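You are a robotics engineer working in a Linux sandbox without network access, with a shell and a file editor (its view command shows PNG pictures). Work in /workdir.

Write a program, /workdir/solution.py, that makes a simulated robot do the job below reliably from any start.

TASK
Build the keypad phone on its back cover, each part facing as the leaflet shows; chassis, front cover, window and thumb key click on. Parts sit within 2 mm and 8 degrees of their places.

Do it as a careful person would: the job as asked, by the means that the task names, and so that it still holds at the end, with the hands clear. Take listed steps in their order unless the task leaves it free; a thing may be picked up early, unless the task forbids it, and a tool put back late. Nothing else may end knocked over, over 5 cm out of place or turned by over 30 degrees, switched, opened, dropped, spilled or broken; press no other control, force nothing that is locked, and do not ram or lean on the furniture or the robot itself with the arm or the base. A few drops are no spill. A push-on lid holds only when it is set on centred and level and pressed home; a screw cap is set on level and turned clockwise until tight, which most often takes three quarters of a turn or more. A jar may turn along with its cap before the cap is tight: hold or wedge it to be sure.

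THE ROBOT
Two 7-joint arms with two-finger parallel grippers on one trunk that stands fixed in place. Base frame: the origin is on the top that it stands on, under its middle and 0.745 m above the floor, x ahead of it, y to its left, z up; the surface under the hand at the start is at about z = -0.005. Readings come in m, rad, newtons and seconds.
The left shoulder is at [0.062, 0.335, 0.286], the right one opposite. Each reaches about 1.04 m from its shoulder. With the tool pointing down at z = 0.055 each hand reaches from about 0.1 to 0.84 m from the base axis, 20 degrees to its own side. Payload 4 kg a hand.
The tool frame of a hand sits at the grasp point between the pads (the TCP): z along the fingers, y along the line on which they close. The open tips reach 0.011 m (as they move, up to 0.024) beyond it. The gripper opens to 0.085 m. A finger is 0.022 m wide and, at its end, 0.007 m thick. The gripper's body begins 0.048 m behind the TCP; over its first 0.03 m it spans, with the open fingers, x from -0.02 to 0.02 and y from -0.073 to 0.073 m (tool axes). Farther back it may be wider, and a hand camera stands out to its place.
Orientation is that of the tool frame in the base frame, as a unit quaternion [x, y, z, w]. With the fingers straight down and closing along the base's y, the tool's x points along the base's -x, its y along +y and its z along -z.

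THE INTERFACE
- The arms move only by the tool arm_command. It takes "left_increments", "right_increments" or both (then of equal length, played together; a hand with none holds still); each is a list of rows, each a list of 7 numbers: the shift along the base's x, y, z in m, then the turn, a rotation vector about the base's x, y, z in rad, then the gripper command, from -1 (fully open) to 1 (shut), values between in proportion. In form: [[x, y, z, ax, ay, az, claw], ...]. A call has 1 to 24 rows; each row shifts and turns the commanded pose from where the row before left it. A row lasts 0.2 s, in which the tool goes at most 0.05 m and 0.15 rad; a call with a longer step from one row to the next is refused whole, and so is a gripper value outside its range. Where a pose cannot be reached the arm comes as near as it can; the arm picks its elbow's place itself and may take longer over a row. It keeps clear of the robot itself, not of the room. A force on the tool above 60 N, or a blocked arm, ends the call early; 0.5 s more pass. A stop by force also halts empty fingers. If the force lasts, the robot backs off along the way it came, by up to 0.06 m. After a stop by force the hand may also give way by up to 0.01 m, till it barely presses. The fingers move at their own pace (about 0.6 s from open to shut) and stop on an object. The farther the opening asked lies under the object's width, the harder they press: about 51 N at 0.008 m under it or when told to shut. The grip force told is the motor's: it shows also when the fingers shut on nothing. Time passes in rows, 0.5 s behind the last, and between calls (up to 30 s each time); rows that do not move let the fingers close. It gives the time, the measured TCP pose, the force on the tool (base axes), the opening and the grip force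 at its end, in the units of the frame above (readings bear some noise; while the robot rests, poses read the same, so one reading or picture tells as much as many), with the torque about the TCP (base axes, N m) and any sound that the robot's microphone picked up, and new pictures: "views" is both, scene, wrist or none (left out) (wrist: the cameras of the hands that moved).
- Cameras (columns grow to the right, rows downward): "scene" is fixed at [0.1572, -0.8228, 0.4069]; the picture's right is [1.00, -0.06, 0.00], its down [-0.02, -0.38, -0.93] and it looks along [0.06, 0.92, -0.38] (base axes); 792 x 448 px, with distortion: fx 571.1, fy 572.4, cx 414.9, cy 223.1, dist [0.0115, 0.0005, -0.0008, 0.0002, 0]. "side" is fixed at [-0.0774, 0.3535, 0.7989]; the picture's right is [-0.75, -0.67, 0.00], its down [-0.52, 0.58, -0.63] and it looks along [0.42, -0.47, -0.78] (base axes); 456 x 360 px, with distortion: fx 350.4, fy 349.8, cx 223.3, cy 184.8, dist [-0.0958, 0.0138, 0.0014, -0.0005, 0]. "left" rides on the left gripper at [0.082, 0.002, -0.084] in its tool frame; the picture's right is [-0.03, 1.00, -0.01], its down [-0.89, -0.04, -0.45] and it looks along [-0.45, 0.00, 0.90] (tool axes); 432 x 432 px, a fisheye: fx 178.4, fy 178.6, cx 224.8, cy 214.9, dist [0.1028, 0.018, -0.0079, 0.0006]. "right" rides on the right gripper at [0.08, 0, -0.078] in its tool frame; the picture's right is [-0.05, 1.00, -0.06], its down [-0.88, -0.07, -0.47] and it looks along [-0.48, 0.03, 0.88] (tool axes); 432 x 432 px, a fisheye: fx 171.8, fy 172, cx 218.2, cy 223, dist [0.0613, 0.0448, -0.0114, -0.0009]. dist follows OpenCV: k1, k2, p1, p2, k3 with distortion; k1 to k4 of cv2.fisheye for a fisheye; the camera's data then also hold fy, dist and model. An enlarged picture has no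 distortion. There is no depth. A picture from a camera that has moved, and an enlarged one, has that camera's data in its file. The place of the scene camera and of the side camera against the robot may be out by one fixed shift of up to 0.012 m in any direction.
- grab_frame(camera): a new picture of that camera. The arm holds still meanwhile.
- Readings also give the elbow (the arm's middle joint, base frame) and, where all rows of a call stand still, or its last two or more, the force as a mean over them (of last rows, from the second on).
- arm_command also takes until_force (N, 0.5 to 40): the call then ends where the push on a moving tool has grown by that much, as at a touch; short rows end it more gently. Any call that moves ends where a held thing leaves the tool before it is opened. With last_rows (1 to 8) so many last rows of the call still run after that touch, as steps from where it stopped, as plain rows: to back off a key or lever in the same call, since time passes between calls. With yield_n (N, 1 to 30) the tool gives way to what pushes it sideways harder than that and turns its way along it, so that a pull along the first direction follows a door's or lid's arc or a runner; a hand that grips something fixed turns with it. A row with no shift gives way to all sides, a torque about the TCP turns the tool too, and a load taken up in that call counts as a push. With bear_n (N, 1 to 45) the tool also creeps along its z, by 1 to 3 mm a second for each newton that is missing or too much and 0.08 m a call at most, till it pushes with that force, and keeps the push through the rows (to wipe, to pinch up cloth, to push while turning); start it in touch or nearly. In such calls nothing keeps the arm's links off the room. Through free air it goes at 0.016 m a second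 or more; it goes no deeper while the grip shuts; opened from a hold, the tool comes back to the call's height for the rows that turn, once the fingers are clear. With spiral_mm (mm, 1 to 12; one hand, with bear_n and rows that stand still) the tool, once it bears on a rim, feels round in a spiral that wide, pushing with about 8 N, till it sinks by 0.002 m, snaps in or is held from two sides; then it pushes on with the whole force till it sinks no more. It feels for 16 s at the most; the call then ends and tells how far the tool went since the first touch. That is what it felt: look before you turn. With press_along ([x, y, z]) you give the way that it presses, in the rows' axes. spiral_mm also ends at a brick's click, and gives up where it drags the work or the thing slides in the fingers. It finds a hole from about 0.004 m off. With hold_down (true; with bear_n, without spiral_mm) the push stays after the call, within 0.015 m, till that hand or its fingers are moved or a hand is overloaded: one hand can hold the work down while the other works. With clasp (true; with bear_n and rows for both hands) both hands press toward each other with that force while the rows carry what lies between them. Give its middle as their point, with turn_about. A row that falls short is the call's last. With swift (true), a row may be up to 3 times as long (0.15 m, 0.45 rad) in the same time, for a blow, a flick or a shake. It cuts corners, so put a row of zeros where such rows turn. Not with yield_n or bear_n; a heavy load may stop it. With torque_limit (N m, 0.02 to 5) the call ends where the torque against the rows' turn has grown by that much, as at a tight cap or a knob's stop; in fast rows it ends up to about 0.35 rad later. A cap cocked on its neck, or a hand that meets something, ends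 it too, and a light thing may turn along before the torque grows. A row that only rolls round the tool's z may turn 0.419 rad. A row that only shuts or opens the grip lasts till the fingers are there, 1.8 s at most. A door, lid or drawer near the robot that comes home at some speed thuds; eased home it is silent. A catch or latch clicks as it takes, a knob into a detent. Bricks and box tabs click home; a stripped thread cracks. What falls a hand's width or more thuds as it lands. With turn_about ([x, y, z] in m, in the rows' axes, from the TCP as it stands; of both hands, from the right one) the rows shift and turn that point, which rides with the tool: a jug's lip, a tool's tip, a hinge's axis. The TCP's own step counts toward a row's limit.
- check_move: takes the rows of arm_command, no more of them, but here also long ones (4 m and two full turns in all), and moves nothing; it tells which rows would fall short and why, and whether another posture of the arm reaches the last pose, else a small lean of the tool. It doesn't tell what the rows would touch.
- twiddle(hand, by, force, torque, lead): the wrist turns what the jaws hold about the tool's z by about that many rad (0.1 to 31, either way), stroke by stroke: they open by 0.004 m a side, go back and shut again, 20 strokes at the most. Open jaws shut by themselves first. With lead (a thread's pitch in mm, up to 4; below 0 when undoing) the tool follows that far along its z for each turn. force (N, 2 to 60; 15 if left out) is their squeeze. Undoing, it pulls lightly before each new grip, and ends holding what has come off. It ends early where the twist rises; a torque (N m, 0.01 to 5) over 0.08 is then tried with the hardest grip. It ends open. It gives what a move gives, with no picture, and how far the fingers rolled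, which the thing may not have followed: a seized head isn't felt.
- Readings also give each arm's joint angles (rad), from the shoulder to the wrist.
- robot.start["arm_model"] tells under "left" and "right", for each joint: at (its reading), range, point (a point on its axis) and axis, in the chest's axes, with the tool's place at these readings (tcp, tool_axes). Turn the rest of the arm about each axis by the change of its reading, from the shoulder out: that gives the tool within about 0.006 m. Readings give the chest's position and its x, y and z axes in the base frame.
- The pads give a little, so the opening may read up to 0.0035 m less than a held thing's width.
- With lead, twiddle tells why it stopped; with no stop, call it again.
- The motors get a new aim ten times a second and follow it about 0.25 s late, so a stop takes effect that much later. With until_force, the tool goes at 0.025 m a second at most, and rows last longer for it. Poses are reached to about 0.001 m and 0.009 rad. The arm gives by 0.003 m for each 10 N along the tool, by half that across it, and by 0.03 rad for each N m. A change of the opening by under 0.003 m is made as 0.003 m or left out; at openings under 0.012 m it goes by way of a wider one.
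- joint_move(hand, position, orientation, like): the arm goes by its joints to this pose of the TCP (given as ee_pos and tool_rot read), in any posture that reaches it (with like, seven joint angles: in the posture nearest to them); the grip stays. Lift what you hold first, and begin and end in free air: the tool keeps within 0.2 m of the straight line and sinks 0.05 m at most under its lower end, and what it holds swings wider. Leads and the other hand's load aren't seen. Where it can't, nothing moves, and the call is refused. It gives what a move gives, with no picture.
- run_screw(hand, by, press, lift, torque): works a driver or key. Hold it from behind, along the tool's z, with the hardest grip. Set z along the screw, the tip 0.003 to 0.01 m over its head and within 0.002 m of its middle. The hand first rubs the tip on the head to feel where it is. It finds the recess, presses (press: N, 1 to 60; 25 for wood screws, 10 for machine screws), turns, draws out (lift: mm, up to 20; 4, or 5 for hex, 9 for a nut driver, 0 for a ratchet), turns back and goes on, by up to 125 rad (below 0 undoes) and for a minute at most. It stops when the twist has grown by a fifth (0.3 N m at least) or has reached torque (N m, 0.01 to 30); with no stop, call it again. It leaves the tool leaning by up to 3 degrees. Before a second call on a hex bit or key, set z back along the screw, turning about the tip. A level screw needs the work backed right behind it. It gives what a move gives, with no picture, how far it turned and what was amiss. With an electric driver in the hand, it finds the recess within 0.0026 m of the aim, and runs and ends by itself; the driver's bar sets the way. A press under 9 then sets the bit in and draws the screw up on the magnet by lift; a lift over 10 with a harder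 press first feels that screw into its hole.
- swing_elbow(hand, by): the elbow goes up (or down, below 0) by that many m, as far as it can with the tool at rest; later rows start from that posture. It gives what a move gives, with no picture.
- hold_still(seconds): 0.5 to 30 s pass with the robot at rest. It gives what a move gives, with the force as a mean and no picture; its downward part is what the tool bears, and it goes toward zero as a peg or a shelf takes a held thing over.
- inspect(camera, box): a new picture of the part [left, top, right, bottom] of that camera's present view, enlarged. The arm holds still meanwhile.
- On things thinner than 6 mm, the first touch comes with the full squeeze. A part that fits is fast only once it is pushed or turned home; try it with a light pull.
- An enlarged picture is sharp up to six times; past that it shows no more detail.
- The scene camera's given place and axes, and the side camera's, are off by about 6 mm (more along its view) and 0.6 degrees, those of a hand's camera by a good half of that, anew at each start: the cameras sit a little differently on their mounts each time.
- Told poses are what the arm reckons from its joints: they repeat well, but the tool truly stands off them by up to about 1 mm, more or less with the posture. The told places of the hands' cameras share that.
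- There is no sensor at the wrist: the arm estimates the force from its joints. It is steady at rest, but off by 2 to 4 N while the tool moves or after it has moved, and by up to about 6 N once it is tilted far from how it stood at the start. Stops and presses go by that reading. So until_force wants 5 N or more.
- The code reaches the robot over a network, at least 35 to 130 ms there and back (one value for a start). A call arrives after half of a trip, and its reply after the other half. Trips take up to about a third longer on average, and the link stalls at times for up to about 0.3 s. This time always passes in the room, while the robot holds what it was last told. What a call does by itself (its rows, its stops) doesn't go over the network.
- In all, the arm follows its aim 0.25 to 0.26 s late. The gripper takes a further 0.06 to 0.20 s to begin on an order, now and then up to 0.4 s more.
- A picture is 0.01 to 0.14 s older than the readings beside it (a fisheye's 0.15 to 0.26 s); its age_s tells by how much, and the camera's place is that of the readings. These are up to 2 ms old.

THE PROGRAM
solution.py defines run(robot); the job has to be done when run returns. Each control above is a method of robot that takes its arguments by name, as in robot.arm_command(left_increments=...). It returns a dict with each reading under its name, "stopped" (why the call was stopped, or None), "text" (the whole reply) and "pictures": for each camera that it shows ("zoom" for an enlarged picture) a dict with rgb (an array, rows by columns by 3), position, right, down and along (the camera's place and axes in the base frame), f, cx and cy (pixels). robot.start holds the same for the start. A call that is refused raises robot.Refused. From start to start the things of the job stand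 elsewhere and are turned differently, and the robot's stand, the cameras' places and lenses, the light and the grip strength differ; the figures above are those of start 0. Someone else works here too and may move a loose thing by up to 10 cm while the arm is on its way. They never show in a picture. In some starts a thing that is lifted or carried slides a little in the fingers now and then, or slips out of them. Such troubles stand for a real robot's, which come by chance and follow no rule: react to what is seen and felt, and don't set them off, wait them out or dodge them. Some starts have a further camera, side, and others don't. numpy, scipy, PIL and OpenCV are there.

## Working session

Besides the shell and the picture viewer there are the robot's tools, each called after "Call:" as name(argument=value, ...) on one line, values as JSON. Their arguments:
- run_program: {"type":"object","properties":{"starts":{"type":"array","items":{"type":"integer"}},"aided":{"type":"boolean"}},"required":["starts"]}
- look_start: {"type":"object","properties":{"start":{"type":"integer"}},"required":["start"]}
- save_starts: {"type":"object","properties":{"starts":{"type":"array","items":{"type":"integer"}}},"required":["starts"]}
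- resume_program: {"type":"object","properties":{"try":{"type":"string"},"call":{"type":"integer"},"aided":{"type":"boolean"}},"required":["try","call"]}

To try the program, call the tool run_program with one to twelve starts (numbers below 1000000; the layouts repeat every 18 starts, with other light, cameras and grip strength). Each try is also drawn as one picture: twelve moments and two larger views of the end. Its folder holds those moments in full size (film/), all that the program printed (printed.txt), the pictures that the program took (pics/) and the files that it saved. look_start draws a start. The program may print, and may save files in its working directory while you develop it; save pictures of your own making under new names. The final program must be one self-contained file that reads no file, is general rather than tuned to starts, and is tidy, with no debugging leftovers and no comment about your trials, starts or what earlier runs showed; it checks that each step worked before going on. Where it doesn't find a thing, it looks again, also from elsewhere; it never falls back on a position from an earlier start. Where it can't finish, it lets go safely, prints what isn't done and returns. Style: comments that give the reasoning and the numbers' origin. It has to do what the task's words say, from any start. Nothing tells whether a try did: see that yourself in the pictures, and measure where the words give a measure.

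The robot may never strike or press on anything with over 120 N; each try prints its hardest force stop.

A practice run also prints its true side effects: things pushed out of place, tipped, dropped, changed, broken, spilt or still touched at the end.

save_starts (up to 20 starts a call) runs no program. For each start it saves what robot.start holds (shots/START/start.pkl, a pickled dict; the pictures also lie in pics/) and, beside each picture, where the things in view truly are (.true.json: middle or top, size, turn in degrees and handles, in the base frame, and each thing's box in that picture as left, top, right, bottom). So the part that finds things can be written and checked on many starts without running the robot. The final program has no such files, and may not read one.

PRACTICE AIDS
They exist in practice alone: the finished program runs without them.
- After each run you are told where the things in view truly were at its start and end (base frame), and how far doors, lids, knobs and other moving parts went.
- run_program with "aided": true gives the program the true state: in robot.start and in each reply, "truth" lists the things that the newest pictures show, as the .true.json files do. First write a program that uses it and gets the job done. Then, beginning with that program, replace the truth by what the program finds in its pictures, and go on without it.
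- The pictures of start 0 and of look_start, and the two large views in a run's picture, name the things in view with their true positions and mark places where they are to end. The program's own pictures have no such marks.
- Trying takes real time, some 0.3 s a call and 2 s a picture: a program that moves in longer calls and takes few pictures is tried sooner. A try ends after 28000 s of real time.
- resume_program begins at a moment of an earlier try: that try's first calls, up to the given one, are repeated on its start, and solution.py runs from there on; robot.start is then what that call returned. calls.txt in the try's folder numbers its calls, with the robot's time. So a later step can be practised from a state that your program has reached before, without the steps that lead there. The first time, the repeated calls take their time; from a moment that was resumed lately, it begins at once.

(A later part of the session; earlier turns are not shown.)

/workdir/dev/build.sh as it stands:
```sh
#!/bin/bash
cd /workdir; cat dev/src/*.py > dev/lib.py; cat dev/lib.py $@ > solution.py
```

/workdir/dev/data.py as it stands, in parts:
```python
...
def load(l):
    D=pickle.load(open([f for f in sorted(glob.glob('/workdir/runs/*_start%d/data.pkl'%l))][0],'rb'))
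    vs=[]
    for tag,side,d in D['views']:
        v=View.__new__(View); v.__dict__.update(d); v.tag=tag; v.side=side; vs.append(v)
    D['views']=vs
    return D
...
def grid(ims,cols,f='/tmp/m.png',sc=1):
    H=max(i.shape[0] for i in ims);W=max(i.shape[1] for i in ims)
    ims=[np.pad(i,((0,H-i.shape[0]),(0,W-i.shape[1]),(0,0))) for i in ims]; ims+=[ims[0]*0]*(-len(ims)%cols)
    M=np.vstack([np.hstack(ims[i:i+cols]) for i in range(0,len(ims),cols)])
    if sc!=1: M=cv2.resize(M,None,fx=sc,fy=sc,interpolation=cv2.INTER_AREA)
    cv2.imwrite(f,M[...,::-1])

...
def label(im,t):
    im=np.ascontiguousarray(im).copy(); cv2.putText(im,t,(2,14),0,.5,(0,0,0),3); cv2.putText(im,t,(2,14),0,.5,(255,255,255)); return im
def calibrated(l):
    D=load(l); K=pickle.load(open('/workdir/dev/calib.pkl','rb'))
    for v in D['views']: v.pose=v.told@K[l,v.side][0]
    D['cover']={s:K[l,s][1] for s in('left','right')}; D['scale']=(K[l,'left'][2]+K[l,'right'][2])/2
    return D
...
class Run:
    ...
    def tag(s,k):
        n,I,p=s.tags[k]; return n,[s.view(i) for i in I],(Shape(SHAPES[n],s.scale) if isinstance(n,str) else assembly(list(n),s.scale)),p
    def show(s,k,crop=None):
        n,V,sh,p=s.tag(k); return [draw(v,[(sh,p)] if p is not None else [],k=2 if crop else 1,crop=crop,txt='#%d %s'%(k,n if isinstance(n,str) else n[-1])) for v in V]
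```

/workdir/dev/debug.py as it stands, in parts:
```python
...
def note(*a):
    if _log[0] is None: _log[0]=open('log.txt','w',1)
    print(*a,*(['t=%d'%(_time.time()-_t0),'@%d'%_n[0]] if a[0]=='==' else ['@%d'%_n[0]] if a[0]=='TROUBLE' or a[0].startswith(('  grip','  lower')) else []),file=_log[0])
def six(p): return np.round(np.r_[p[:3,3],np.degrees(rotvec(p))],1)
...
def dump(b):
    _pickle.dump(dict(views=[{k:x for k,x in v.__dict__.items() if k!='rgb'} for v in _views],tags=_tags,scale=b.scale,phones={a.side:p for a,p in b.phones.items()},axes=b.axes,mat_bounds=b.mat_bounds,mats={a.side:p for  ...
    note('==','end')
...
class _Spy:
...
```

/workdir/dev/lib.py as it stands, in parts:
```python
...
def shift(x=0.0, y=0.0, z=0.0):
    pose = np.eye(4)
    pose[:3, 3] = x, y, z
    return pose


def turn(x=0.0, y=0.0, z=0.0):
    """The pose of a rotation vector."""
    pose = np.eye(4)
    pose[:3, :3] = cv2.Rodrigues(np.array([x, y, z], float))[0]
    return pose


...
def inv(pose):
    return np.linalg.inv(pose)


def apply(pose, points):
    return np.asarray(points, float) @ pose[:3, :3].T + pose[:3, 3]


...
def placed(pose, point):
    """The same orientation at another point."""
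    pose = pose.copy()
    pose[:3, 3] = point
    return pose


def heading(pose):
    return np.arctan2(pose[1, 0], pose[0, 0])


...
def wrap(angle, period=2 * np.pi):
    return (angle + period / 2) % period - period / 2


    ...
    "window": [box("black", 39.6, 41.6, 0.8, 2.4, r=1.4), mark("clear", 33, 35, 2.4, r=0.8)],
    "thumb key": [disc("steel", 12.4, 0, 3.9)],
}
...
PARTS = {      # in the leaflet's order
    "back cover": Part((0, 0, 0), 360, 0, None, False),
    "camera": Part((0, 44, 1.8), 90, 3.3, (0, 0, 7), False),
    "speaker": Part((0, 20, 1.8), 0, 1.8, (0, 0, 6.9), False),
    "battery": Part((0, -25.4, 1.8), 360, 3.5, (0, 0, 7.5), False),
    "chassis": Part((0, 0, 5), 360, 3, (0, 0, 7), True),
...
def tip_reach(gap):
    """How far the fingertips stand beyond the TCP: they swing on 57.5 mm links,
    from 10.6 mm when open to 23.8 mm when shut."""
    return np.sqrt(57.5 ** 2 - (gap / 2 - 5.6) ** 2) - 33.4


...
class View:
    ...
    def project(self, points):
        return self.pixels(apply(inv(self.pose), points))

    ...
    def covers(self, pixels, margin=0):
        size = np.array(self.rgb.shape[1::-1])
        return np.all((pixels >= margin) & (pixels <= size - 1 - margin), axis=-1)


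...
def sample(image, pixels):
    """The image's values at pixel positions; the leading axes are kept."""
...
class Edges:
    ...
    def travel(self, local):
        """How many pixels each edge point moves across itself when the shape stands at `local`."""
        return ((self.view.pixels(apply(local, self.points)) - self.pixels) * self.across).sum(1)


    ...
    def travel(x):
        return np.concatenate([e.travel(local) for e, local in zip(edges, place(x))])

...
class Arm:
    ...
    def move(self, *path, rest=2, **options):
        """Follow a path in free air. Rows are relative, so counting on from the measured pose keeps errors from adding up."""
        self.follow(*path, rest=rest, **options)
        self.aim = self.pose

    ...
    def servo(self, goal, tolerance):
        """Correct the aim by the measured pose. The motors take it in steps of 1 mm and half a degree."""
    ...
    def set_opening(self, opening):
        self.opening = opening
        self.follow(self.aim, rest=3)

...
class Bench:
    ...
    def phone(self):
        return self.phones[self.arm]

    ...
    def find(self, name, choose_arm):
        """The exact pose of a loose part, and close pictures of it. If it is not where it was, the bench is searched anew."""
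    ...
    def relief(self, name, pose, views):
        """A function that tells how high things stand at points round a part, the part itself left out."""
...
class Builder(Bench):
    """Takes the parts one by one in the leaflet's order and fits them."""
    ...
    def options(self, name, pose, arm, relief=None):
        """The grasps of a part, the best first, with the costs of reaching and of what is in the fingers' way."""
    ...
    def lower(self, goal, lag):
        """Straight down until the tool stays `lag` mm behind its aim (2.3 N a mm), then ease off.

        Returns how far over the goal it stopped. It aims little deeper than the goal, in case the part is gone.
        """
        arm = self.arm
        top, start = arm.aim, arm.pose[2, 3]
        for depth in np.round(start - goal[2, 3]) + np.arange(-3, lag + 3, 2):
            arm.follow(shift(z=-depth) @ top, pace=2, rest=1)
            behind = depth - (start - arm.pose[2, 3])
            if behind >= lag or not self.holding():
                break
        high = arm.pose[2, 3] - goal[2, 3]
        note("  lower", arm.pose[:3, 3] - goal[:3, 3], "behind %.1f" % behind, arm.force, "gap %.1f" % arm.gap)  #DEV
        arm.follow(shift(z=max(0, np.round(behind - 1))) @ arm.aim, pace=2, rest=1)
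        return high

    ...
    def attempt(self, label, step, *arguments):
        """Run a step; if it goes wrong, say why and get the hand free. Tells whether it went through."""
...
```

View /workdir/runs/019_start21/film.png

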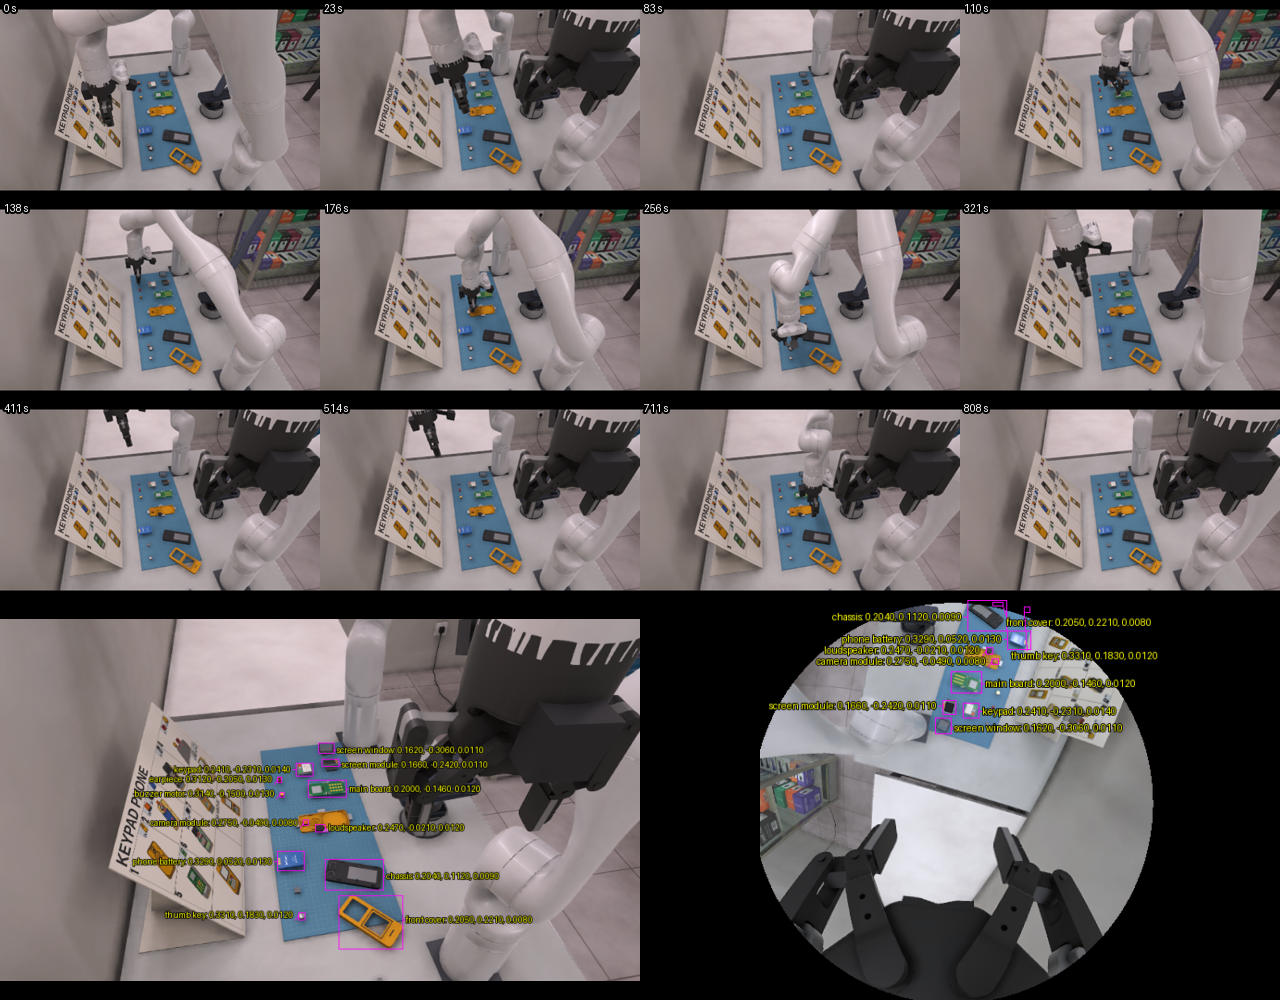

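```bash
cd /workdir && cat > dev/tr.sh <<'E'
#!/bin/bash
# tr.sh RUN from to [j]  : trace lines (j keeps joints)
awk -v a=$2 -v b=$3 '$1>=a && $1<=b' /workdir/runs/$1/trace.txt | sed -E "s/(left|right) joints allow.*//; s/ +/ /g; s/\[ /[/g; s/-?0\. /0 /g; s/-?0\.\]/0]/g; s/ t [0-9.]+//" | if [ -z "$4" ]; then sed 's/| \[[^]]*\]//'; else cat; fi | cut -c1-190
E
chmod +x dev/tr.sh; dev/tr.sh 019_start21 198 203; dev/tr.sh 019_start21 89 97;  dev/tr.sh 019_start21 515 519 j; for s in 18 19 20 23 24 25 26; do echo "## $s"; grep -B3 "!! None" runs/018_start$s/log.txt | grep -E "grip|!!|held|lower" | sed -E 's/ +/ /g; s/stopped in //; s/the held thing.*one/LEFT/; s/the force on.*one/FORCE/' | cut -c1-100; done
```

```text
198 arm l 4 [0 0 0] [0 0 0] 16.9 -> [320.6 144.3 29.3] [-0.1 -1.2 0 ] 19.5 16.2  
199 arm l 2 [0 0 6.7] [0 0 0] 16.9 -> [320.6 144.4 35.3] [0.6 0.7 -0.6] 19.5 16.9  
200 arm l 3 [0 0 23.] [0 0 0] 16.9 -> [320.3 144.7 58.9] [-0.7 -1.2 -0.2] 19.5 16.5  
202 arm l 24 [-41.6 -110.4 0 ] [0 0 -176.1] 16.9 -> [279.6 34. 58.6] [-1. 0.5 0 ] 19.5 16.4  
203 arm l 21 [-30.8 -81.6 0 ] [0 0 -126.9] 16.9 -> [250.2 -44. 59. ] [-0.3 -0.5 0.2] 14.3 0.0  
89 arm l 4 [0 0 0] [0 0 0] 8.9 -> [309.1 -259.9 37.7] [-2.1 -0.8 -1.1] 12.1 19.9  
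90 arm l 2 [0 0 6.7] [0 0 0] 8.9 -> [309.2 -259.7 44.7] [-1. -0.6 -2.1] 12.1 20.0  
91 arm l 2 [0 0 15.8] [0 0 0] 8.9 -> [308.9 -259.8 60.4] [-1.3 1.3 0 ] 12.1 19.6  
93 arm l 17 [-33.5 211.4 0 ] [0.1 0.1 -0.3] 8.9 -> [275.1 -48.7 60 ] [-0.8 -0.6 1.3] 12.1 20.1  
96 arm l 5 [0.9 0.1 -18.5] [0.2 -0.2 0.3] 8.9 -> [276.2 -48.5 41.5] [-0.5 -2.5 0.8] 12.1 20.4  
515 joi l 1 [0 0 0] [0 0 0] 42.5 -> [299.9 60 370.1] [-1.3 0.5 1.4] 80.0 0.1 | [0.72 0.12 -0.14 1.53 0.01 1.5 2.29] 
517 arm l 24 [73.9 276.7 -269.6] [0.1 0 169.8] 80.0 -> [377.7 307.5 125.9] [-2.5 -2.3 0.6] 80.0 0.5 | [0.56 0.32 0.51 2.22 -0.12 0.61 0.35] 
519 arm l 8 [-0.7 41.2 -37.1] [-5. 1.5 16.1] 80.0 -> [384.2 306.5 126.1] [-1.5 -1.3 -0.4] 80.0 0.2 | [0.58 0.32 0.53 2.22 -0.14 0.6 0.28] 
## 18
 !! None row 4 (left hand): LEFT [ 257.8 -247.2 30.1] [-1.7 0.6 -0.1]
## 19
 held 0.36 [-0. 0. -0. 0. 0. 0.] slid 0.31 5.1 [-7.3 0.1 3.1 0. 5.5 -0. ]
 held 0.38 [-0. 0. -0. -0. 0. 0.] slid 0.34 4.8 [-7.5 0. 3. 0. 0.2 -0. ]
 !! None row 2 (left hand): LEFT [253.3 67.2 50.6] [-0.1 1.3 3.1]
## 20
 grip 19.2 of 19.3 [ 0.5 0.3 -0.5 -0. -0.2 -0.1] [ 0.8 0.6 -0.6]
 !! None row 13 (left hand): LEFT [300.7 14.4 55.9] [0. 0. 1.4]
 grip 13.6 of 13.5 [-0.3 -0.3 -0.4 0.1 -0. -0.2] [2.3 1.6 0.2]
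 !! None row 10 (right hand): LEFT [328. -15.7 56.8] [0.8 0.7 2.8]
 grip 13.6 of 13.5 [-0.1 0. -0.4 -0.5 -0.1 -0. ] [0.9 0.5 1.3]
 held 0.67 [-0. 0.1 0. 0. 0. -0. ] slid 0.69 0.0 [-0.2 0.1 0.3 0. 0.4 -0. ]
 !! None row 1 (right hand): LEFT [324.7 -0.8 52.9] [0.8 1.7 1. ]
 grip 38.7 of 38.7 [ 0.2 -0. 0.2 0. 0.1 0. ] [1.7 1.4 1.5]
 !! None row 11 (right hand): LEFT [258.5 -32.9 53. ] [ 1.3 0.7 -0.1]
 !! None row 4 (right hand): LEFT [259.6 -60.5 26.7] [ 0.6 -0.1 -0.1]
 !! None row 4 (right hand): LEFT [266.7 -57.6 29.3] [-1.1 0.6 4.3]
 !! None row 24 (left hand): FORCE [491.2 442.1 118.1] [-0.6 -2.1 1.5]
 !! None row 4 (left hand): FORCE [495.8 445.2 117.7] [-0.5 -3.7 3.7]
 !! None row 4 (left hand): FORCE [499. 447.6 116.6] [-3.2 -3.9 4.8]
 !! None row 4 (left hand): FORCE [499.4 448.1 117.1] [-4. -2.3 7.8]
 !! None row 4 (left hand): FORCE [499.9 448.5 117.4] [-0.5 -5. 6.1]
## 23
 !! None row 2 (left hand): LEFT [ 184.3 -227.1 29.5] [ 0.7 -1.4 1.3]
## 24
 grip 12.7 of 12.7 [-0.7 0.3 -0.7 0. 0.5 -0. ] [ 0.5 -0.9 2.5]
 !! None row 10 (right hand): LEFT [364.3 153.6 55.9] [-1.3 -0.3 -1. ]
 !! None row 3 (left hand): LEFT [ 230.8 -240.2 27.8] [ 0. -0.4 1.5]
## 25
 grip 18.8 of 18.8 [ 0.9 0.3 -0.1 -0.1 -0.2 0.1] [-1.4 -0.3 -0.3]
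 !! None row 9 (left hand): LEFT [322.9 62.9 55. ] [-1.2 2.5 1.3]
 grip 18.8 of 18.8 [-0.1 0.7 -0.2 0.1 0.1 -0.1] [0.3 1.9 3.8]
 !! None row 21 (left hand): LEFT [325.9 36.3 55.6] [-2.6 2.8 2. ]
 !! None row 2 (left hand): LEFT [320.9 35.1 31. ] [-0.1 2.7 3.3]
## 26
 !! None row 3 (left hand): LEFT [398.4 -90. 24.3] [-0.3 -0.4 -0.1]
```

```bash
cd /workdir && cat > dev/_a.py <<'E'
from data import *
ims=[]
for s in (20,21):
    for f in sorted(glob.glob('/workdir/shots/%d/pics/*.png'%s)):
        if 'right' in f: continue
        im=cv2.imread(f)[...,::-1]; im=cv2.resize(im,None,fx=400/im.shape[0],fy=400/im.shape[0],interpolation=cv2.INTER_AREA); ims.append(label(im,str(s)+f[-10:]))
print(len(ims)); grid(ims,3)
E
dev/py dev/_a.py; grep -E "look (speaker|window)" runs/019_start21/log.txt | sed -E 's/ +/ /g' | cut -c1-90 | tail -n +4| head -8
```

```text
6
 look speaker [322.3 140.61 7.09] 0.84 [322.4 140.7 3.7 0. -0. 0. ] #16
 look speaker [254.3 -43.81 8.36] 0.18 [230.9 -16.5 1.6 0. -0. 0. ] #18
 look speaker [230.9 -16.51 5.07] 0.18 [230.6 -17.3 3.7 -0. -0. 0. ] #19
 look speaker [331.75 184.41 7.6 ] 0.20 [330.5 183. 7.7 0.2 6. 0. ] #20
 look speaker [328.5 123.07 7.6 ] 0.10 [326.7 122.1 3.7 -7.1 10.4 -0.1] #21
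 look speaker [ 310.84 -259.51 7.6 ] 0.08 [ 313.7 -259. 8.8 2.4 -28.7 0.2] #22
 look speaker [232.25 -14.97 7.6 ] 0.20 [230.6 -18.6 4.4 -26.2 1.4 -0.1] #23
 look speaker [ 316.6 -150.25 7.6 ] 0.16 [ 313.9 -152.1 7.3 -19.1 12.6 0.4] #24
```

View /tmp/m.png

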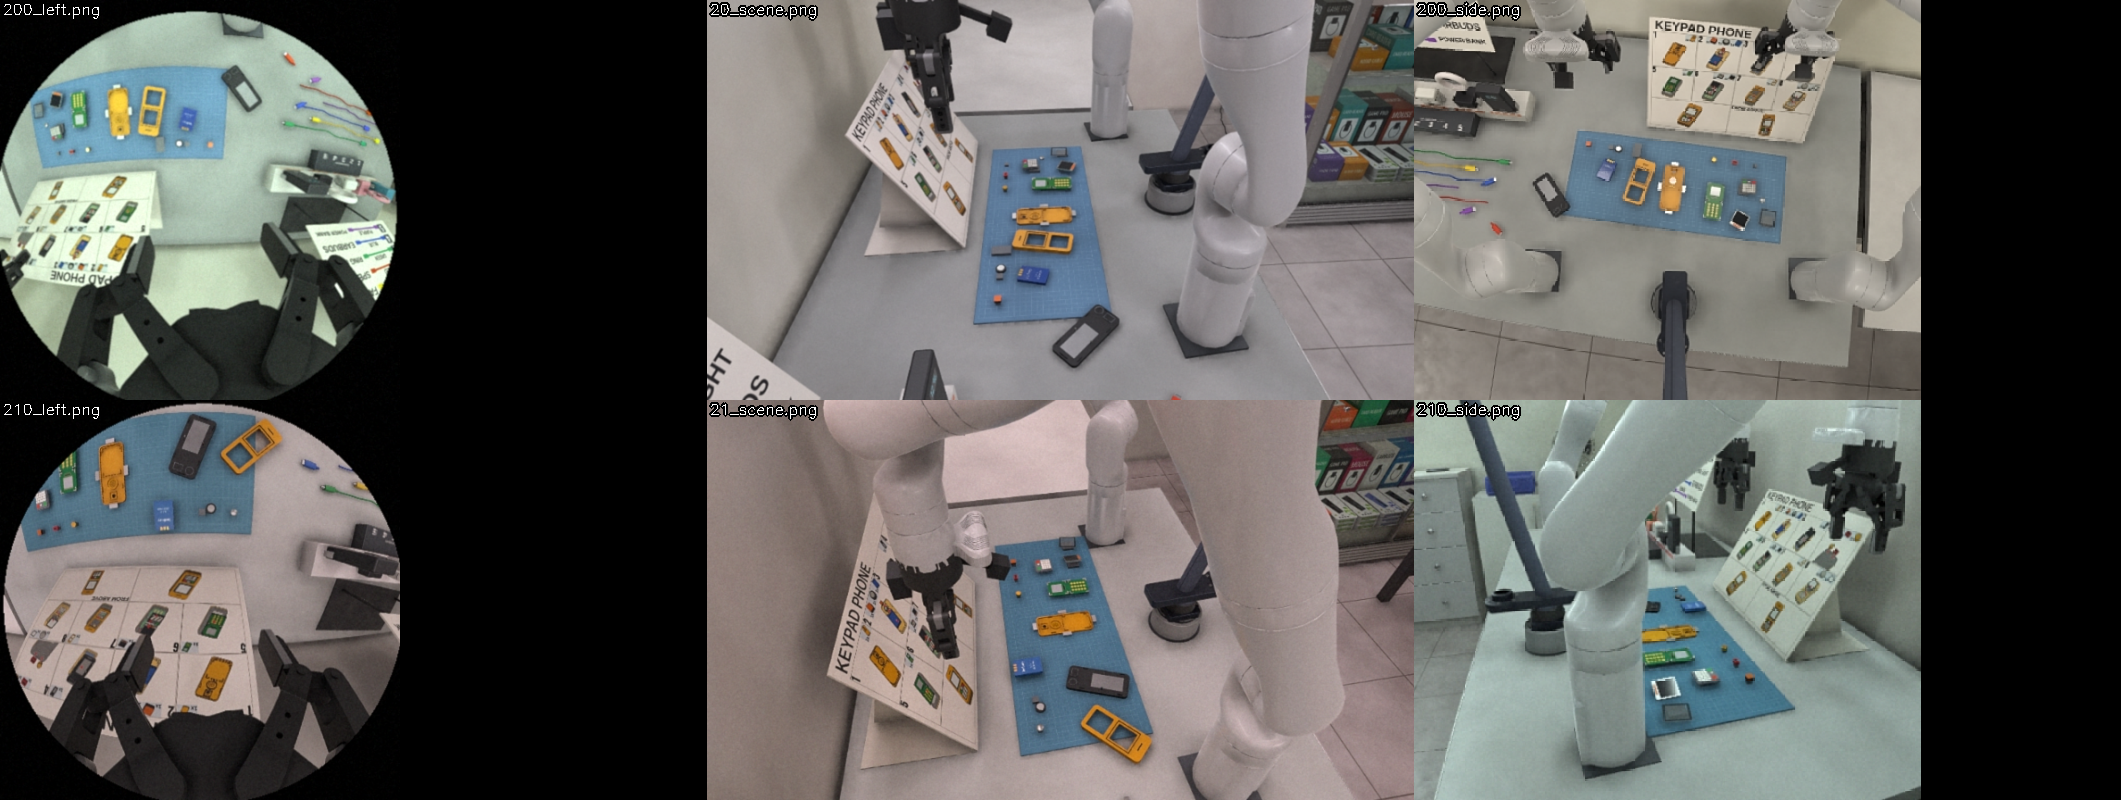

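```bash
cd /workdir
cat > dev/_a.py <<'E'
from data import *
import json
mine='battery loudspeaker camera buzzer earpiece board screen keypad chassis cover thumb'.split()
for l in range(18):
    T={}
    for s in range(l,58,18):
        for f in glob.glob('/workdir/shots/%d/pics/*.true.json'%s):
            d=json.load(open(f)); d=d['things'] if isinstance(d,dict) and 'things' in d else d
            for t in d: T.setdefault(t['name'],t)
    b=T['back cover']; A=inv(shift(*1000*np.array(b['centre']))@turn(z=np.radians(b['yaw']+90)))
    o=[]
    for n,t in T.items():
        if 'plug' in n or (any(m in n for m in mine) and n not in('chassis','front cover') ) or 'centre' not in t: continue
        p=apply(A,1000*np.array(t['centre']))
        if n in('chassis','front cover') and p[1]<260: continue
        o.append('%s %d,%d,%d'%(n[:9],p[0],p[1],1000*t['foot_top_z'][1])+(' '+str(np.round(1000*np.array(t['size']))) if l==2 else ''))
    print(l,'; '.join(o))
E
dev/py dev/_a.py | cut -c1-330; grep -h "^mat" runs/018*/log.txt | awk '!s[substr($0,1,10)]++' | head -8
```

```text
0 
1 wiring ch 304,693,436
2 chassis -58,301,13 [ 50. 114.  13.]
3 front cov -40,265,14
4 chassis -35,279,13
5 
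6 wiring ch 292,644,410
7 wiring ch 303,660,443
8 
9 front cov -22,349,9
10 
11 
12 
13 chassis -21,303,16
14 
15 
16 chassis -47,297,13
17 chassis -34,261,13; wiring ch 301,696,439
mat [-107.07 -293.66  131.08  276.92]
mat [-106.74 -297.16  127.17  274.41]
mat [-101.69 -280.87  120.01  261.4 ]
mat [-100.57 -280.19  121.28  259.01]
mat [-102.55 -288.21  125.6   269.94]
mat [-105.18 -291.79  125.31  271.58]
mat [-103.13 -289.65  127.01  269.89]
mat [-104.11 -290.3   126.32  269.75]
```

```bash
cd /workdir && cat > dev/_a.py <<'E'
from data import *
ims=[]
for l in range(18):
    D=calibrated(l); c=D['cover']['left']; A=placed(turn(z=wrap(heading(c)+np.pi/2,np.pi)),c[:3,3])
    V=[v for v in D['views'] if v.side=='left' and v.tag in('wide','tile')]
    xs,ys=np.meshgrid(np.arange(400,-150,-2.2),np.arange(700,200,-2.2),indexing='ij'); P=apply(A,np.dstack([xs,ys,0*xs-4]))
    im=np.zeros((*xs.shape,3),np.uint8)
    for v in sorted(V,key=lambda v:v.tag!='wide'):
        p=v.project(P); m=v.covers(p,1); im[m]=sample(v.rgb,p)[m]
    im[(np.abs(wrap(xs,100))<1.1)|(np.abs(wrap(ys,100))<1.1)]//=2
    ims.append(label(im,str(l)))
grid(ims,6)
E
dev/py dev/_a.py
```

```text
(no output)
```

View /tmp/m.png

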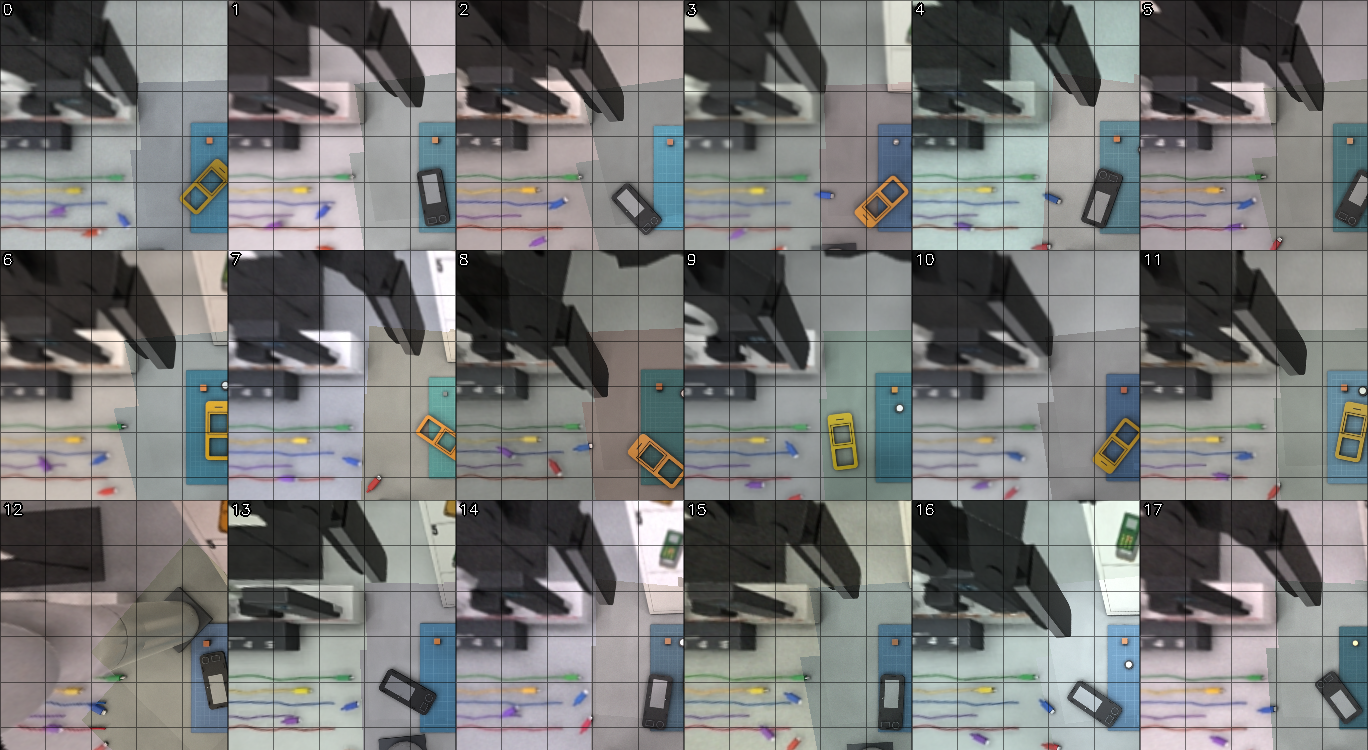

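```bash
cd /workdir; grep -h -A6 "^== window" runs/01[78]*/log.txt | grep -E "grip" | sed -E 's/ +/ /g' | cut -c1-70 | head -22; cat > /tmp/exp.py <<'E'
def _exp(robot):
    b=Builder(robot)
    for arm in b.arms*2: b.attempt("parking",arm.park)
    b.attempt("c",b.prepare,b.arms[1])
    for name,depths in (("speaker",(0.3,1.3,2.3)),("window",(-1.6,-0.6,0.4)),("keypad",(-0.5,0.5,1.5)),("thumb key",(0,1,2)),("screen",(0,1,2)),("board",(-1,0,1))):
        shape=b.shapes[name]; ok=False
        for d in depths:
            for style in ("fast","slow","hard"):
                try:
                    arm=b.arm
                    if not ok:
                        pose,views=b.find(name,lambda *a:b.arms[1])
                        g=b.options(name,pose,arm,b.relief(name,pose,views))[0]
                        note("POSE",name,six(pose),b.phone[2,3],g.hold[:3,3])
                        arm.opening=g.width+8
                        b.travel(g.tool@shift(z=-20))
                    goal=g.tool@shift(z=PARTS[name].tips*b.scale-d)
                    arm.move(goal@shift(z=-6),pace=6); arm.move(goal,pace=4); arm.servo(goal,0.55)
                    tip=lambda: apply(inv(pose)@arm.pose,(0,0,tip_reach(g.width)))[2]
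                    z0=tip(); f0=arm.force[2]
                    if style=="slow":
                        for o in (4.5,1): arm.set_opening(g.width+o)
                    try: arm.set_opening(g.width-(8 if style=="hard" else 3))
                    except Trouble: pass
                    ok=abs(arm.gap-g.width)<2
                    note("EXP",name,style,"tips %.1f -> %.1f"%(z0,tip()),"gap %.1f"%(arm.gap-g.width),"f %.1f %.1f"%(f0,arm.force[2]))
                    arm.set_opening(g.width+8)
                except Trouble as t:
                    note("EXP",name,str(t)[:60]); ok=False
    dump(b)
def run(robot): _exp(_Spy(robot))
E
dev/build.sh dev/debug.py /tmp/exp.py
```

```text
 grip 40.5 of 40.2 [ 0.2 -0.5 0. -0.1 -0. -0.2] [-0.2 1.4 1.2]
 grip 41.6 of 41.4 [-0.6 -0.1 0.1 0.1 0.4 0.2] [-0.3 -0.5 3.6]
 grip 40.3 of 40.2 [-0.1 0.5 -0.1 -0.2 -0. 0.4] [0.2 0.8 2.7]
 grip 35.5 of 38.3 [ 0.5 0.4 0.1 -0. -0. -0.1] [-1.8 -1.1 0.2]
 grip 35.5 of 38.3 [-0.5 -0.4 -1.7 0.2 -0.2 0. ] [-0.6 0.1 3.3]
 grip 35.5 of 38.3 [ 0.4 0. -0.8 0.1 -0.2 -0. ] [-0.2 1. 1.2]
 grip 35.5 of 38.3 [-0.5 0.6 -0.2 -0.1 -0.1 -0.1] [-0.2 -0.3 0.8]
 grip 36.7 of 39.8 [ 0.2 -0.4 -1.8 0. -0. 0.1] [-0.1 -1.8 2.4]
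 grip 36.5 of 39.8 [-0.2 -0.8 -2. 0.2 -0.4 0.1] [ 0.1 -1.3 2.8]
 grip 36.5 of 39.8 [-0.3 -0.9 -1.9 0.1 -0. -0. ] [ 0.3 -1.6 2.5]
 grip 38.7 of 42.0 [-0.3 -1.1 -2.1 0.1 -0. 0.1] [0.5 0. 2.9]
 grip 42.0 of 42.3 [ 0.2 -0.1 -0.9 -0.1 0.1 0.2] [-0.5 0. -0.7]
```

Call:
run_program(starts=[24])

```text
start 24: the program ran to its end; ended at 634 s after 470 calls; force stops 0; side effects: the hand isn't clear of kp board; picture: runs/020_start24/film.png
truly, at the start (base frame, m): phone battery middle [0.388, 0.146, 0.01], turned -92.0 degrees; loudspeaker middle [0.397, 0.23, 0.002], turned -91.0 degrees; camera module middle [0.392, 0.276, 0.009], turned -92.0 degrees; buzzer motor middle [0.37, -0.051, 0.001], turned -68.0 degrees; earpiece middle [0.369, -0.118, 0.001], turned -122.0 degrees; main board middle [0.264, -0.092, 0.008], turned -98.0 degrees; screen module middle [0.229, -0.166, 0.008], turned -99.0 degrees; keypad middle [0.3, -0.166, 0.011], turned -92.0 degrees; chassis middle [0.279, 0.17, 0.005], turned -91.0 degrees; front cover middle [0.301, 0.249, 0.004], turned -93.0 degrees; screen window middle [0.23, -0.24, 0.007], turned -107.0 degrees; thumb key middle [0.336, -0.115, 0.001], turned 70.0 degrees; keypad phone leaflet middle [0.581, 0.047, 0.124], turned -90.0 degrees; back cover middle [0.289, 0.031, 0.002], turned -92.0 degrees; green round plug middle [0.32, 0.472, 0.0], turned 178.0 degrees; blue small plug middle [0.25, 0.513, -0.002], turned -154.0 degrees
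truly, at the end (base frame, m): phone battery middle [0.388, 0.146, 0.01], turned -92.0 degrees; loudspeaker middle [0.401, 0.228, 0.002], turned -95.0 degrees; camera module middle [0.392, 0.276, 0.009], turned -92.0 degrees; buzzer motor middle [0.37, -0.051, 0.001], turned -68.0 degrees; earpiece middle [0.369, -0.118, 0.001], turned -122.0 degrees; main board middle [0.264, -0.097, 0.008], turned -97.0 degrees; screen module middle [0.231, -0.159, 0.008], turned -100.0 degrees; keypad middle [0.299, -0.166, 0.011], turned -92.0 degrees; chassis middle [0.279, 0.17, 0.005], turned -91.0 degrees; front cover middle [0.301, 0.249, 0.004], turned -93.0 degrees; screen window middle [0.233, -0.227, 0.007], turned -104.0 degrees; thumb key middle [0.335, -0.115, 0.001], turned 76.0 degrees; back cover middle [0.289, 0.031, 0.002], turned -92.0 degrees; keypad phone leaflet middle [0.581, 0.047, 0.124], turned -90.0 degrees
```

```bash
cd /workdir && grep -E "^(EXP|POSE)" runs/020_start24/log.txt | sed -E 's/ +/ /g; s/EXP //' | cut -c1-90
```

```text
POSE speaker [397.9 231.2 -1.5 0. -0. -0. ] -1.6512334254194474 [-0. 0. 25.79]
speaker fast tips 0.6 -> 0.6 gap 0.1 f 1.2 1.5
speaker slow tips 0.7 -> 0.7 gap 0.1 f 0.8 0.8
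speaker hard tips 0.3 -> 0.5 gap 0.1 f 0.5 0.7
speaker fast tips 1.5 -> 1.6 gap 0.1 f -0.1 0.3
speaker slow tips 1.7 -> 1.7 gap 0.1 f 0.4 0.7
speaker hard tips 1.6 -> 1.8 gap 0.1 f 0.6 0.5
speaker fast tips 1.9 -> 2.0 gap 0.1 f 1.5 1.5
speaker slow tips 2.2 -> 2.3 gap 0.1 f 0.5 0.5
speaker hard tips 2.6 -> 2.7 gap 0.1 f 0.4 0.2
POSE window [ 230.8 -240.4 6. -0. 0. 72.9] -1.6512334254194474 [-0. -0. 22.42]
window fast tips -1.8 -> -1.6 gap 0.5 f 0.4 0.5
window slow tips -1.8 -> -1.7 gap 0.5 f 0.0 0.2
window hard tips -1.8 -> -1.7 gap 0.5 f -0.6 -1.0
window fast tips -1.1 -> -1.0 gap 0.5 f 0.5 0.5
window slow tips -0.4 -> -0.3 gap 0.5 f 0.0 0.4
window hard tips -0.1 -> 0.3 gap -7.2 f 0.5 2.9
POSE window [ 231.6 -236.5 5.9 0. 0. 73.9] -1.6512334254194474 [ 0. 0. 22.42]
window fast tips 0.7 -> 0.6 gap -3.3 f 1.4 1.0
POSE window [ 230.5 -242.5 5.8 -0. 0. 75.7] -1.6512334254194474 [-0. 0. 22.42]
window slow tips 0.8 -> 1.2 gap -2.0 f 0.5 1.9
POSE window [ 231.5 -235.9 5.8 0. -0. 75.4] -1.6512334254194474 [ 0. -0. 22.42]
window hard tips 0.5 -> 0.5 gap -8.0 f 0.3 -0.1
POSE keypad [ 300.7 -165.6 5.8 -0. 0. -92.2] -1.6512334254194474 [-0. 0. 23.21]
keypad fast tips -0.8 -> -0.7 gap 0.0 f -0.7 1.9
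keypad slow tips -0.7 -> -0.7 gap 0.0 f -1.1 -0.9
keypad hard tips -0.3 -> -0.3 gap 0.0 f -1.1 -1.0
keypad fast tips -0.0 -> 0.1 gap 0.0 f 0.8 1.1
keypad slow tips 0.7 -> 0.8 gap 0.0 f 0.1 0.2
keypad hard tips 1.0 -> 1.3 gap 0.0 f -0.3 -0.9
keypad fast tips 0.8 -> 0.8 gap 0.0 f -0.9 -0.7
keypad slow tips 1.2 -> 1.2 gap 0.0 f 1.3 1.6
keypad hard tips 1.6 -> 1.8 gap 0.0 f 0.4 0.9
POSE thumb key [ 337.3 -114.9 -1.6 -0. 0. 0. ] -1.6512334254194474 [-0. -0. 25.15]
thumb key fast tips -0.1 -> -0.2 gap 0.0 f 1.0 1.2
thumb key slow tips -0.4 -> -0.2 gap 0.0 f 1.5 1.4
thumb key hard tips -0.4 -> 0.0 gap 0.0 f 0.4 -0.5
thumb key fast tips 0.6 -> 0.7 gap 0.0 f 0.2 -0.2
thumb key slow tips 1.3 -> 1.0 gap 0.0 f 1.0 1.0
thumb key hard tips 1.4 -> 1.6 gap 0.0 f 1.4 1.5
thumb key fast tips 1.6 -> 1.7 gap -0.5 f 1.6 1.4
thumb key slow tips 2.2 -> 2.2 gap -0.5 f 0.4 0.4
thumb key hard tips 1.6 -> 1.8 gap -0.5 f 0.9 0.3
POSE screen [ 230.5 -165.4 5.9 0. 0. -99.1] -1.6512334254194474 [-0. 0. 23.5]
screen fast tips -0.3 -> -0.2 gap 0.2 f 1.3 1.4
screen slow tips -0.1 -> -0.0 gap -0.3 f 1.5 1.6
screen hard tips -0.4 -> -0.2 gap 0.2 f 0.3 0.4
screen fast tips 1.1 -> 1.2 gap 0.2 f 0.4 0.7
screen slow tips 1.2 -> 1.3 gap 0.2 f -0.4 -0.2
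screen hard tips 0.8 -> 0.9 gap 0.2 f 0.3 0.3
screen fast tips 1.8 -> 2.7 gap -3.1 f -0.2 1.1
POSE screen [ 231.4 -158.3 5.8 0. -0. -99.9] -1.6512334254194474 [-0. -0. 23.5]
screen slow tips 2.5 -> 4.4 gap -3.1 f 0.9 3.1
POSE screen [ 231.7 -158.1 5.8 0. -0. -99.9] -1.6512334254194474 [ 0. -0. 23.5]
screen hard tips 1.9 -> 2.0 gap -0.3 f 0.1 0.4
POSE board [264.3 -92.1 5.9 0. 0. -97.9] -1.6512334254194474 [ 0. 0. 22.14]
board fast tips -1.1 -> -1.0 gap -0.0 f 0.2 0.2
board slow tips -1.0 -> -1.1 gap -0.2 f -1.0 -0.7
board hard tips -1.3 -> -1.1 gap -0.2 f -0.2 0.2
board fast tips -0.2 -> -0.2 gap -0.0 f -0.2 -0.1
board slow tips 0.2 -> 0.2 gap -0.2 f -0.6 -0.5
board hard tips 0.0 -> 0.0 gap -0.2 f -0.2 -0.3
board fast tips 1.1 -> 1.4 gap -0.2 f 0.2 0.3
board slow tips 1.0 -> 1.0 gap -0.2 f 0.7 0.7
board hard tips 0.9 -> 1.2 gap -8.0 f 0.6 1.6
```

```bash
cd /workdir; grep -E "^ look (speaker|earpiece|keypad)|grip|grasp" runs/018_start20/log.txt | sed -E 's/ +/ /g; s/-?0\. /0 /g' | cut -c1-100 | sed -n '6,9p;19,45p'
```

```text
 look speaker [301.22 14.44 4.77] 0.71 [316.9 50.8 0.2 0 0 0 ] #8
 look speaker [316.86 50.79 3.51] 0.77 [316.8 50.9 0 0 0 0 ] #9
 grasp 0.7 seat room 4 hold [-4. 0 25.7] yaw,lean [74.99 0.02]
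 grip 17.3 of 19.3 [ 0.6 -3.7 -1.9 0.4 0.4 -0.1] [ 5.1 -1.2 12.9]
 grip 34.7 of 34.8 [ 0.1 0.5 -0.1 0.2 0 0.1] [-1. 0.2 1.5]
 grasp 0.5 seat room 4 hold [ 0 0 23.58] yaw,lean [-142.51 2.53]
 grip 50.4 of 50.3 [ 0.5 -0.2 -0.2 0.3 0.1 0 ] [ 1.7 1.2 -0.3]
 look earpiece [ 349.75 -145.06 4.25] 0.73 [ 349.7 -145. 6.9 0 0 84.1] #34
 grasp 0.0 seat room 4 hold [ 0 0 26.8] yaw,lean [-5.92 0 ]
 grip 13.6 of 13.5 [-0.3 -0.3 -0.4 0.1 0 -0.2] [2.3 1.6 0.2]
 look earpiece [327.73 -15.77 10.28] 0.68 [336.9 -39.2 5.2 178.6 22.3 0 ] #36
 look earpiece [336.86 -39.23 2.32] 0.70 [336.7 -39.1 6. 178.6 22.6 0 ] #37
 grasp -9.9 turn room 4 hold [ 4.86 0 20.38] yaw,lean [14.41 30.01]
 grip 8.8 of 8.7 [ 0.1 0.6 -0.2 0 0.2 -0.2] [ 0.2 -0.8 1.5]
 look earpiece [248.7 209.1 4.25] 0.69 [252.7 201.3 0 0 0 110.8] #39
 grasp 0.5 seat room 4 hold [0 0 26.8] yaw,lean [20.75 0.01]
 grip 10.9 of 13.5 [0 0.3 -2.4 0.1 0 0 ] [ 1.2 -0.1 3.1]
 look earpiece [248.7 209.1 4.25] 0.73 [253.7 200 -0.1 0 0 110.7] #41
 grasp 0.9 seat room 4 hold [-4. 0 26.8] yaw,lean [20.66 0.01]
 grip 10.9 of 13.5 [0 1.1 -2.3 0 -0.1 -0.1] [ 0.6 -0.4 4.5]
 look earpiece [248.7 209.1 4.25] 0.74 [252.9 202.7 0 0 0 110.7] #43
 grasp 0.9 seat room 4 hold [ 4. 0 26.8] yaw,lean [20.73 0.01]
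 grip 10.9 of 13.5 [-0.7 0.3 -2.4 -0.2 0 -0.1] [ 0.2 -0.4 4.3]
 look earpiece [248.7 209.1 4.25] 0.71 [253.8 201.1 -0.3 0 0 110.6] #45
 grasp 3.5 seat room 4 hold [0 0 26.8] yaw,lean [20.6 0.01]
 grip 13.6 of 13.5 [-0.1 0 -0.4 -0.5 -0.1 0 ] [0.9 0.5 1.3]
 look earpiece [324.7 -0.77 10.28] 0.61 [321.7 -30.4 5.4 133.4 120.8 0 ] #49
 look earpiece [321.69 -30.39 2.54] 0.69 [321.6 -30.3 5.6 133.2 121. 0 ] #50
 grasp -9.7 turn room 4 hold [ 4.86 0 20.38] yaw,lean [-95.48 30 ]
 grip 8.8 of 8.7 [ 0.4 0.1 -0.5 0.2 -0.3 0.1] [-0.2 0.8 1.6]
 look earpiece [249.94 208.99 4.25] 0.71 [255.5 200.6 -0.1 0 0 114.8] #52
```

```bash
cd /workdir && f(){ grep -E "^ look $2" runs/$1/log.txt | sed -E 's/ +/ /g; s/-?0\. /0 /g' | cut -c1-100; }; f 018_start20 keypad; f 018_start19 thumb; f 018_start25 speaker | tail -3; f 018_start23 window | cut -d']' -f2- | head -12;  awk '/^== thumb/{p=1} p' runs/018_start19/log.txt | grep -E "grip|held|lower" | sed -E 's/ +/ /g; s/-?0\. /0 /g' | cut -c1-100| head -8; awk '/^== board/{p=1} /^== keypad/{p=0} p' runs/018_start18/log.txt | sed -E 's/ +/ /g; s/-?0\. /0 /g' | cut -c1-100 | head -18
```

```text
 look keypad [ 288.84 -180.13 4.25] 0.67 [ 289.1 -180.1 6.8 -0.1 0.1 -92.8] #70
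 look keypad [258.69 -33.03 4.25] 0.67 [259.7 -64.5 4.1 -9.4 -5.4 -72.8] #72
 look keypad [259.79 -63.78 8.2 ] 0.66 [259.6 -64.5 4.5 -9.6 -5.3 -72.9] #73
 look keypad [258.69 -33.03 4.25] 0.63 [261.8 -64. 4.1 -9.3 -5.3 -73.8] #75
 look keypad [261.93 -63.25 8.29] 0.67 [261.6 -63.9 4.4 -9.6 -5.4 -73.9] #76
 look keypad [258.69 -33.03 4.25] 0.67 [261.9 -64.1 4. -9.3 -5.5 -75.3] #78
 look keypad [261.99 -63.35 8.16] 0.67 [262. -63.9 4.1 -9.3 -5.4 -75.3] #79
 look thumb key [ 340.01 -166.87 1.83] 0.71 [ 342.7 -167.8 -2.1 0 0 0 ] #70
 look thumb key [240.34 20.7 1.83] 0.59 [233.3 20.5 -2.2 0 0 0 ] #73
 look thumb key [250.31 68.17 18.22] 0.59 [250.1 69.4 19.9 0 0 0 ] #78
 look thumb key [253.27 67.02 18.22] 0.62 [249.5 70.1 23.1 -7.5 -0.4 0 ] #83
 look speaker [321.52 35.81 4.42] 0.69 [320.7 34.5 2.3 0 0 0 ] #26
 look speaker [321.52 35.81 4.42] 0.71 [321.1 35.4 2.3 0 0 0 ] #28
 look speaker [321.52 35.81 4.42] 0.70 [321.1 35.3 2. 0 0 0 ] #30
 0.63 [ 188.4 -226.9 6.8 0 0 85.7] #61
 0.65 [ 188.2 -227.6 6.5 0 0 85.7] #63
 0.06 [ 267.8 -161.9 14.9 2. -1.5 88.4] #65
 0.70 [ 187.9 -234.2 6.7 0 0 86.3] #66
 0.69 [ 188.1 -233.2 6.5 0 0 86.5] #68
 0.31 [288.4 26.5 1.3 -1.7 1.7 88. ] #70
 0.25 [290.4 14. -0.6 0 0 -1.8] #71
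 0.16 [ 559.2 -481.6 25.3 14.8 -17.3 87.2] #72
 0.13 [ 548.7 -480.2 38.3 16. -17.8 87. ] #73
 0.16 [256.3 67.1 4.5 -14.3 14.3 86.8] #74
 0.22 [277.9 31.9 11.4 -2. -7. 178.8] #75
 0.12 [ 442.1 -516.1 -8.3 0 0 178.4] #76
 grip 12.6 of 12.7 [-0.3 -0.1 -0.2 -0.1 0.3 -0.1] [0.5 0.2 0.4]
 held 0.25 [ 0.3 0.1 0.1 0 0 0 ] slid 0.35 5.0 [-6.8 0 3.1 0 5.5 0 ]
 lower [ 0.46 0.54 -2.09] behind 1.1 [0.6 0.7 2.6] gap 12.6
 grip 12.6 of 12.7 [-0.1 0 -0.3 -0.1 0.1 0.3] [-0.5 -0.2 1. ]
 held 0.27 [ 0 0 0 0 0 -0.] slid 0.32 5.1 [-7.3 0 3.2 0 5.3 0 ]
 held 0.30 [ 0 0 0 0 0 -0.] slid 0.28 5.1 [-7.3 0 3.1 0 5.6 0 ]
 !! snap stopped in row 2 (left hand): the held thing left the tool; the commanded pose is now the m
TROUBLE thumb key stopped in row 2 (left hand): the held thing left the tool; the commanded pose is 
== board t=432
 look board [ 205.55 -175.98 3.68] 0.51 [ 205.3 -176.7 6.5 0 0 -84.3] #40
 grasp 0.0 seat room 4 hold [ 0 0 22.37] yaw,lean [5.68 0.02]
 there 0.83 [ 0.2 0.3 0 0 0 0 ] #41
 grip 44.9 of 45.0 [ 0.2 0.1 0 0.2 -0.3 0.1] [-0.8 1. 1.2]
 held 0.83 [ 0.2 -0.1 0.1 0 0.2 0 ] slid 0.84 0.3 [ 0.2 -0.1 0.1 0 0.6 0 ]
 phone 0.76 [ 0.1 0.3 0 0 0 0 ] #43
 servo 2 [-1.29 -0.55 0 ] [0 0 0.] [ 0.23 -0.45 -0.09] [ 1.1 0.67 -0.09 1.89 0.1 0.58 1.96]
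 held 0.83 [ 0.1 0 0 0 0.2 0 ] slid 0.83 0.3 [ 0.2 0 -0.1 0 0.6 0 ]
 lower [-0.27 -0.95 1.31] behind 4.4 [-3.6 2.8 11.7] gap 44.9
 look phone 0.47 [ 0.3 -0.1 -0.2 -0.4 0 -0.2] #45
 off board 0.56 [ 0.2 0.1 1.3 0.3 -2.2 -0.2] [0.41 2.41]
 off buzzer 0.34 [ 0 -0.4 0.1 1.9 0.2 0 ] [0.63 0.34]
 off earpiece 0.34 [ 0.1 -0.5 0.4 0.4 0 -0.1] [0.56 0.47]
 press [ 0.33 -0.94 0.27] [-1.8 2.3 8.5] False
 look phone 0.47 [ 0.2 0.1 -0.3 -0.4 0 -0.1] #46
 off board 0.57 [ 0.2 0.1 1.3 0.3 -2.2 -0.1] [0.39 2.44]
 off buzzer 0.34 [ 0.1 -0.3 0 1.8 0.2 0 ] [0.54 0.2 ]
```

```bash
cd /workdir && cat > dev/_a.py <<'E'
from data import *
ims=[]
R=Run('018_start19')
for k in (72,75,77,78): ims+=R.show(k)[:1]
R=Run('019_start21'); ims+=[v.rgb for v in R.tag(18)[1]]
ims+=R.show(2)+R.show(4)
grid(ims,4,sc=.8)
E
dev/py dev/_a.py
```

```text
(no output)
```

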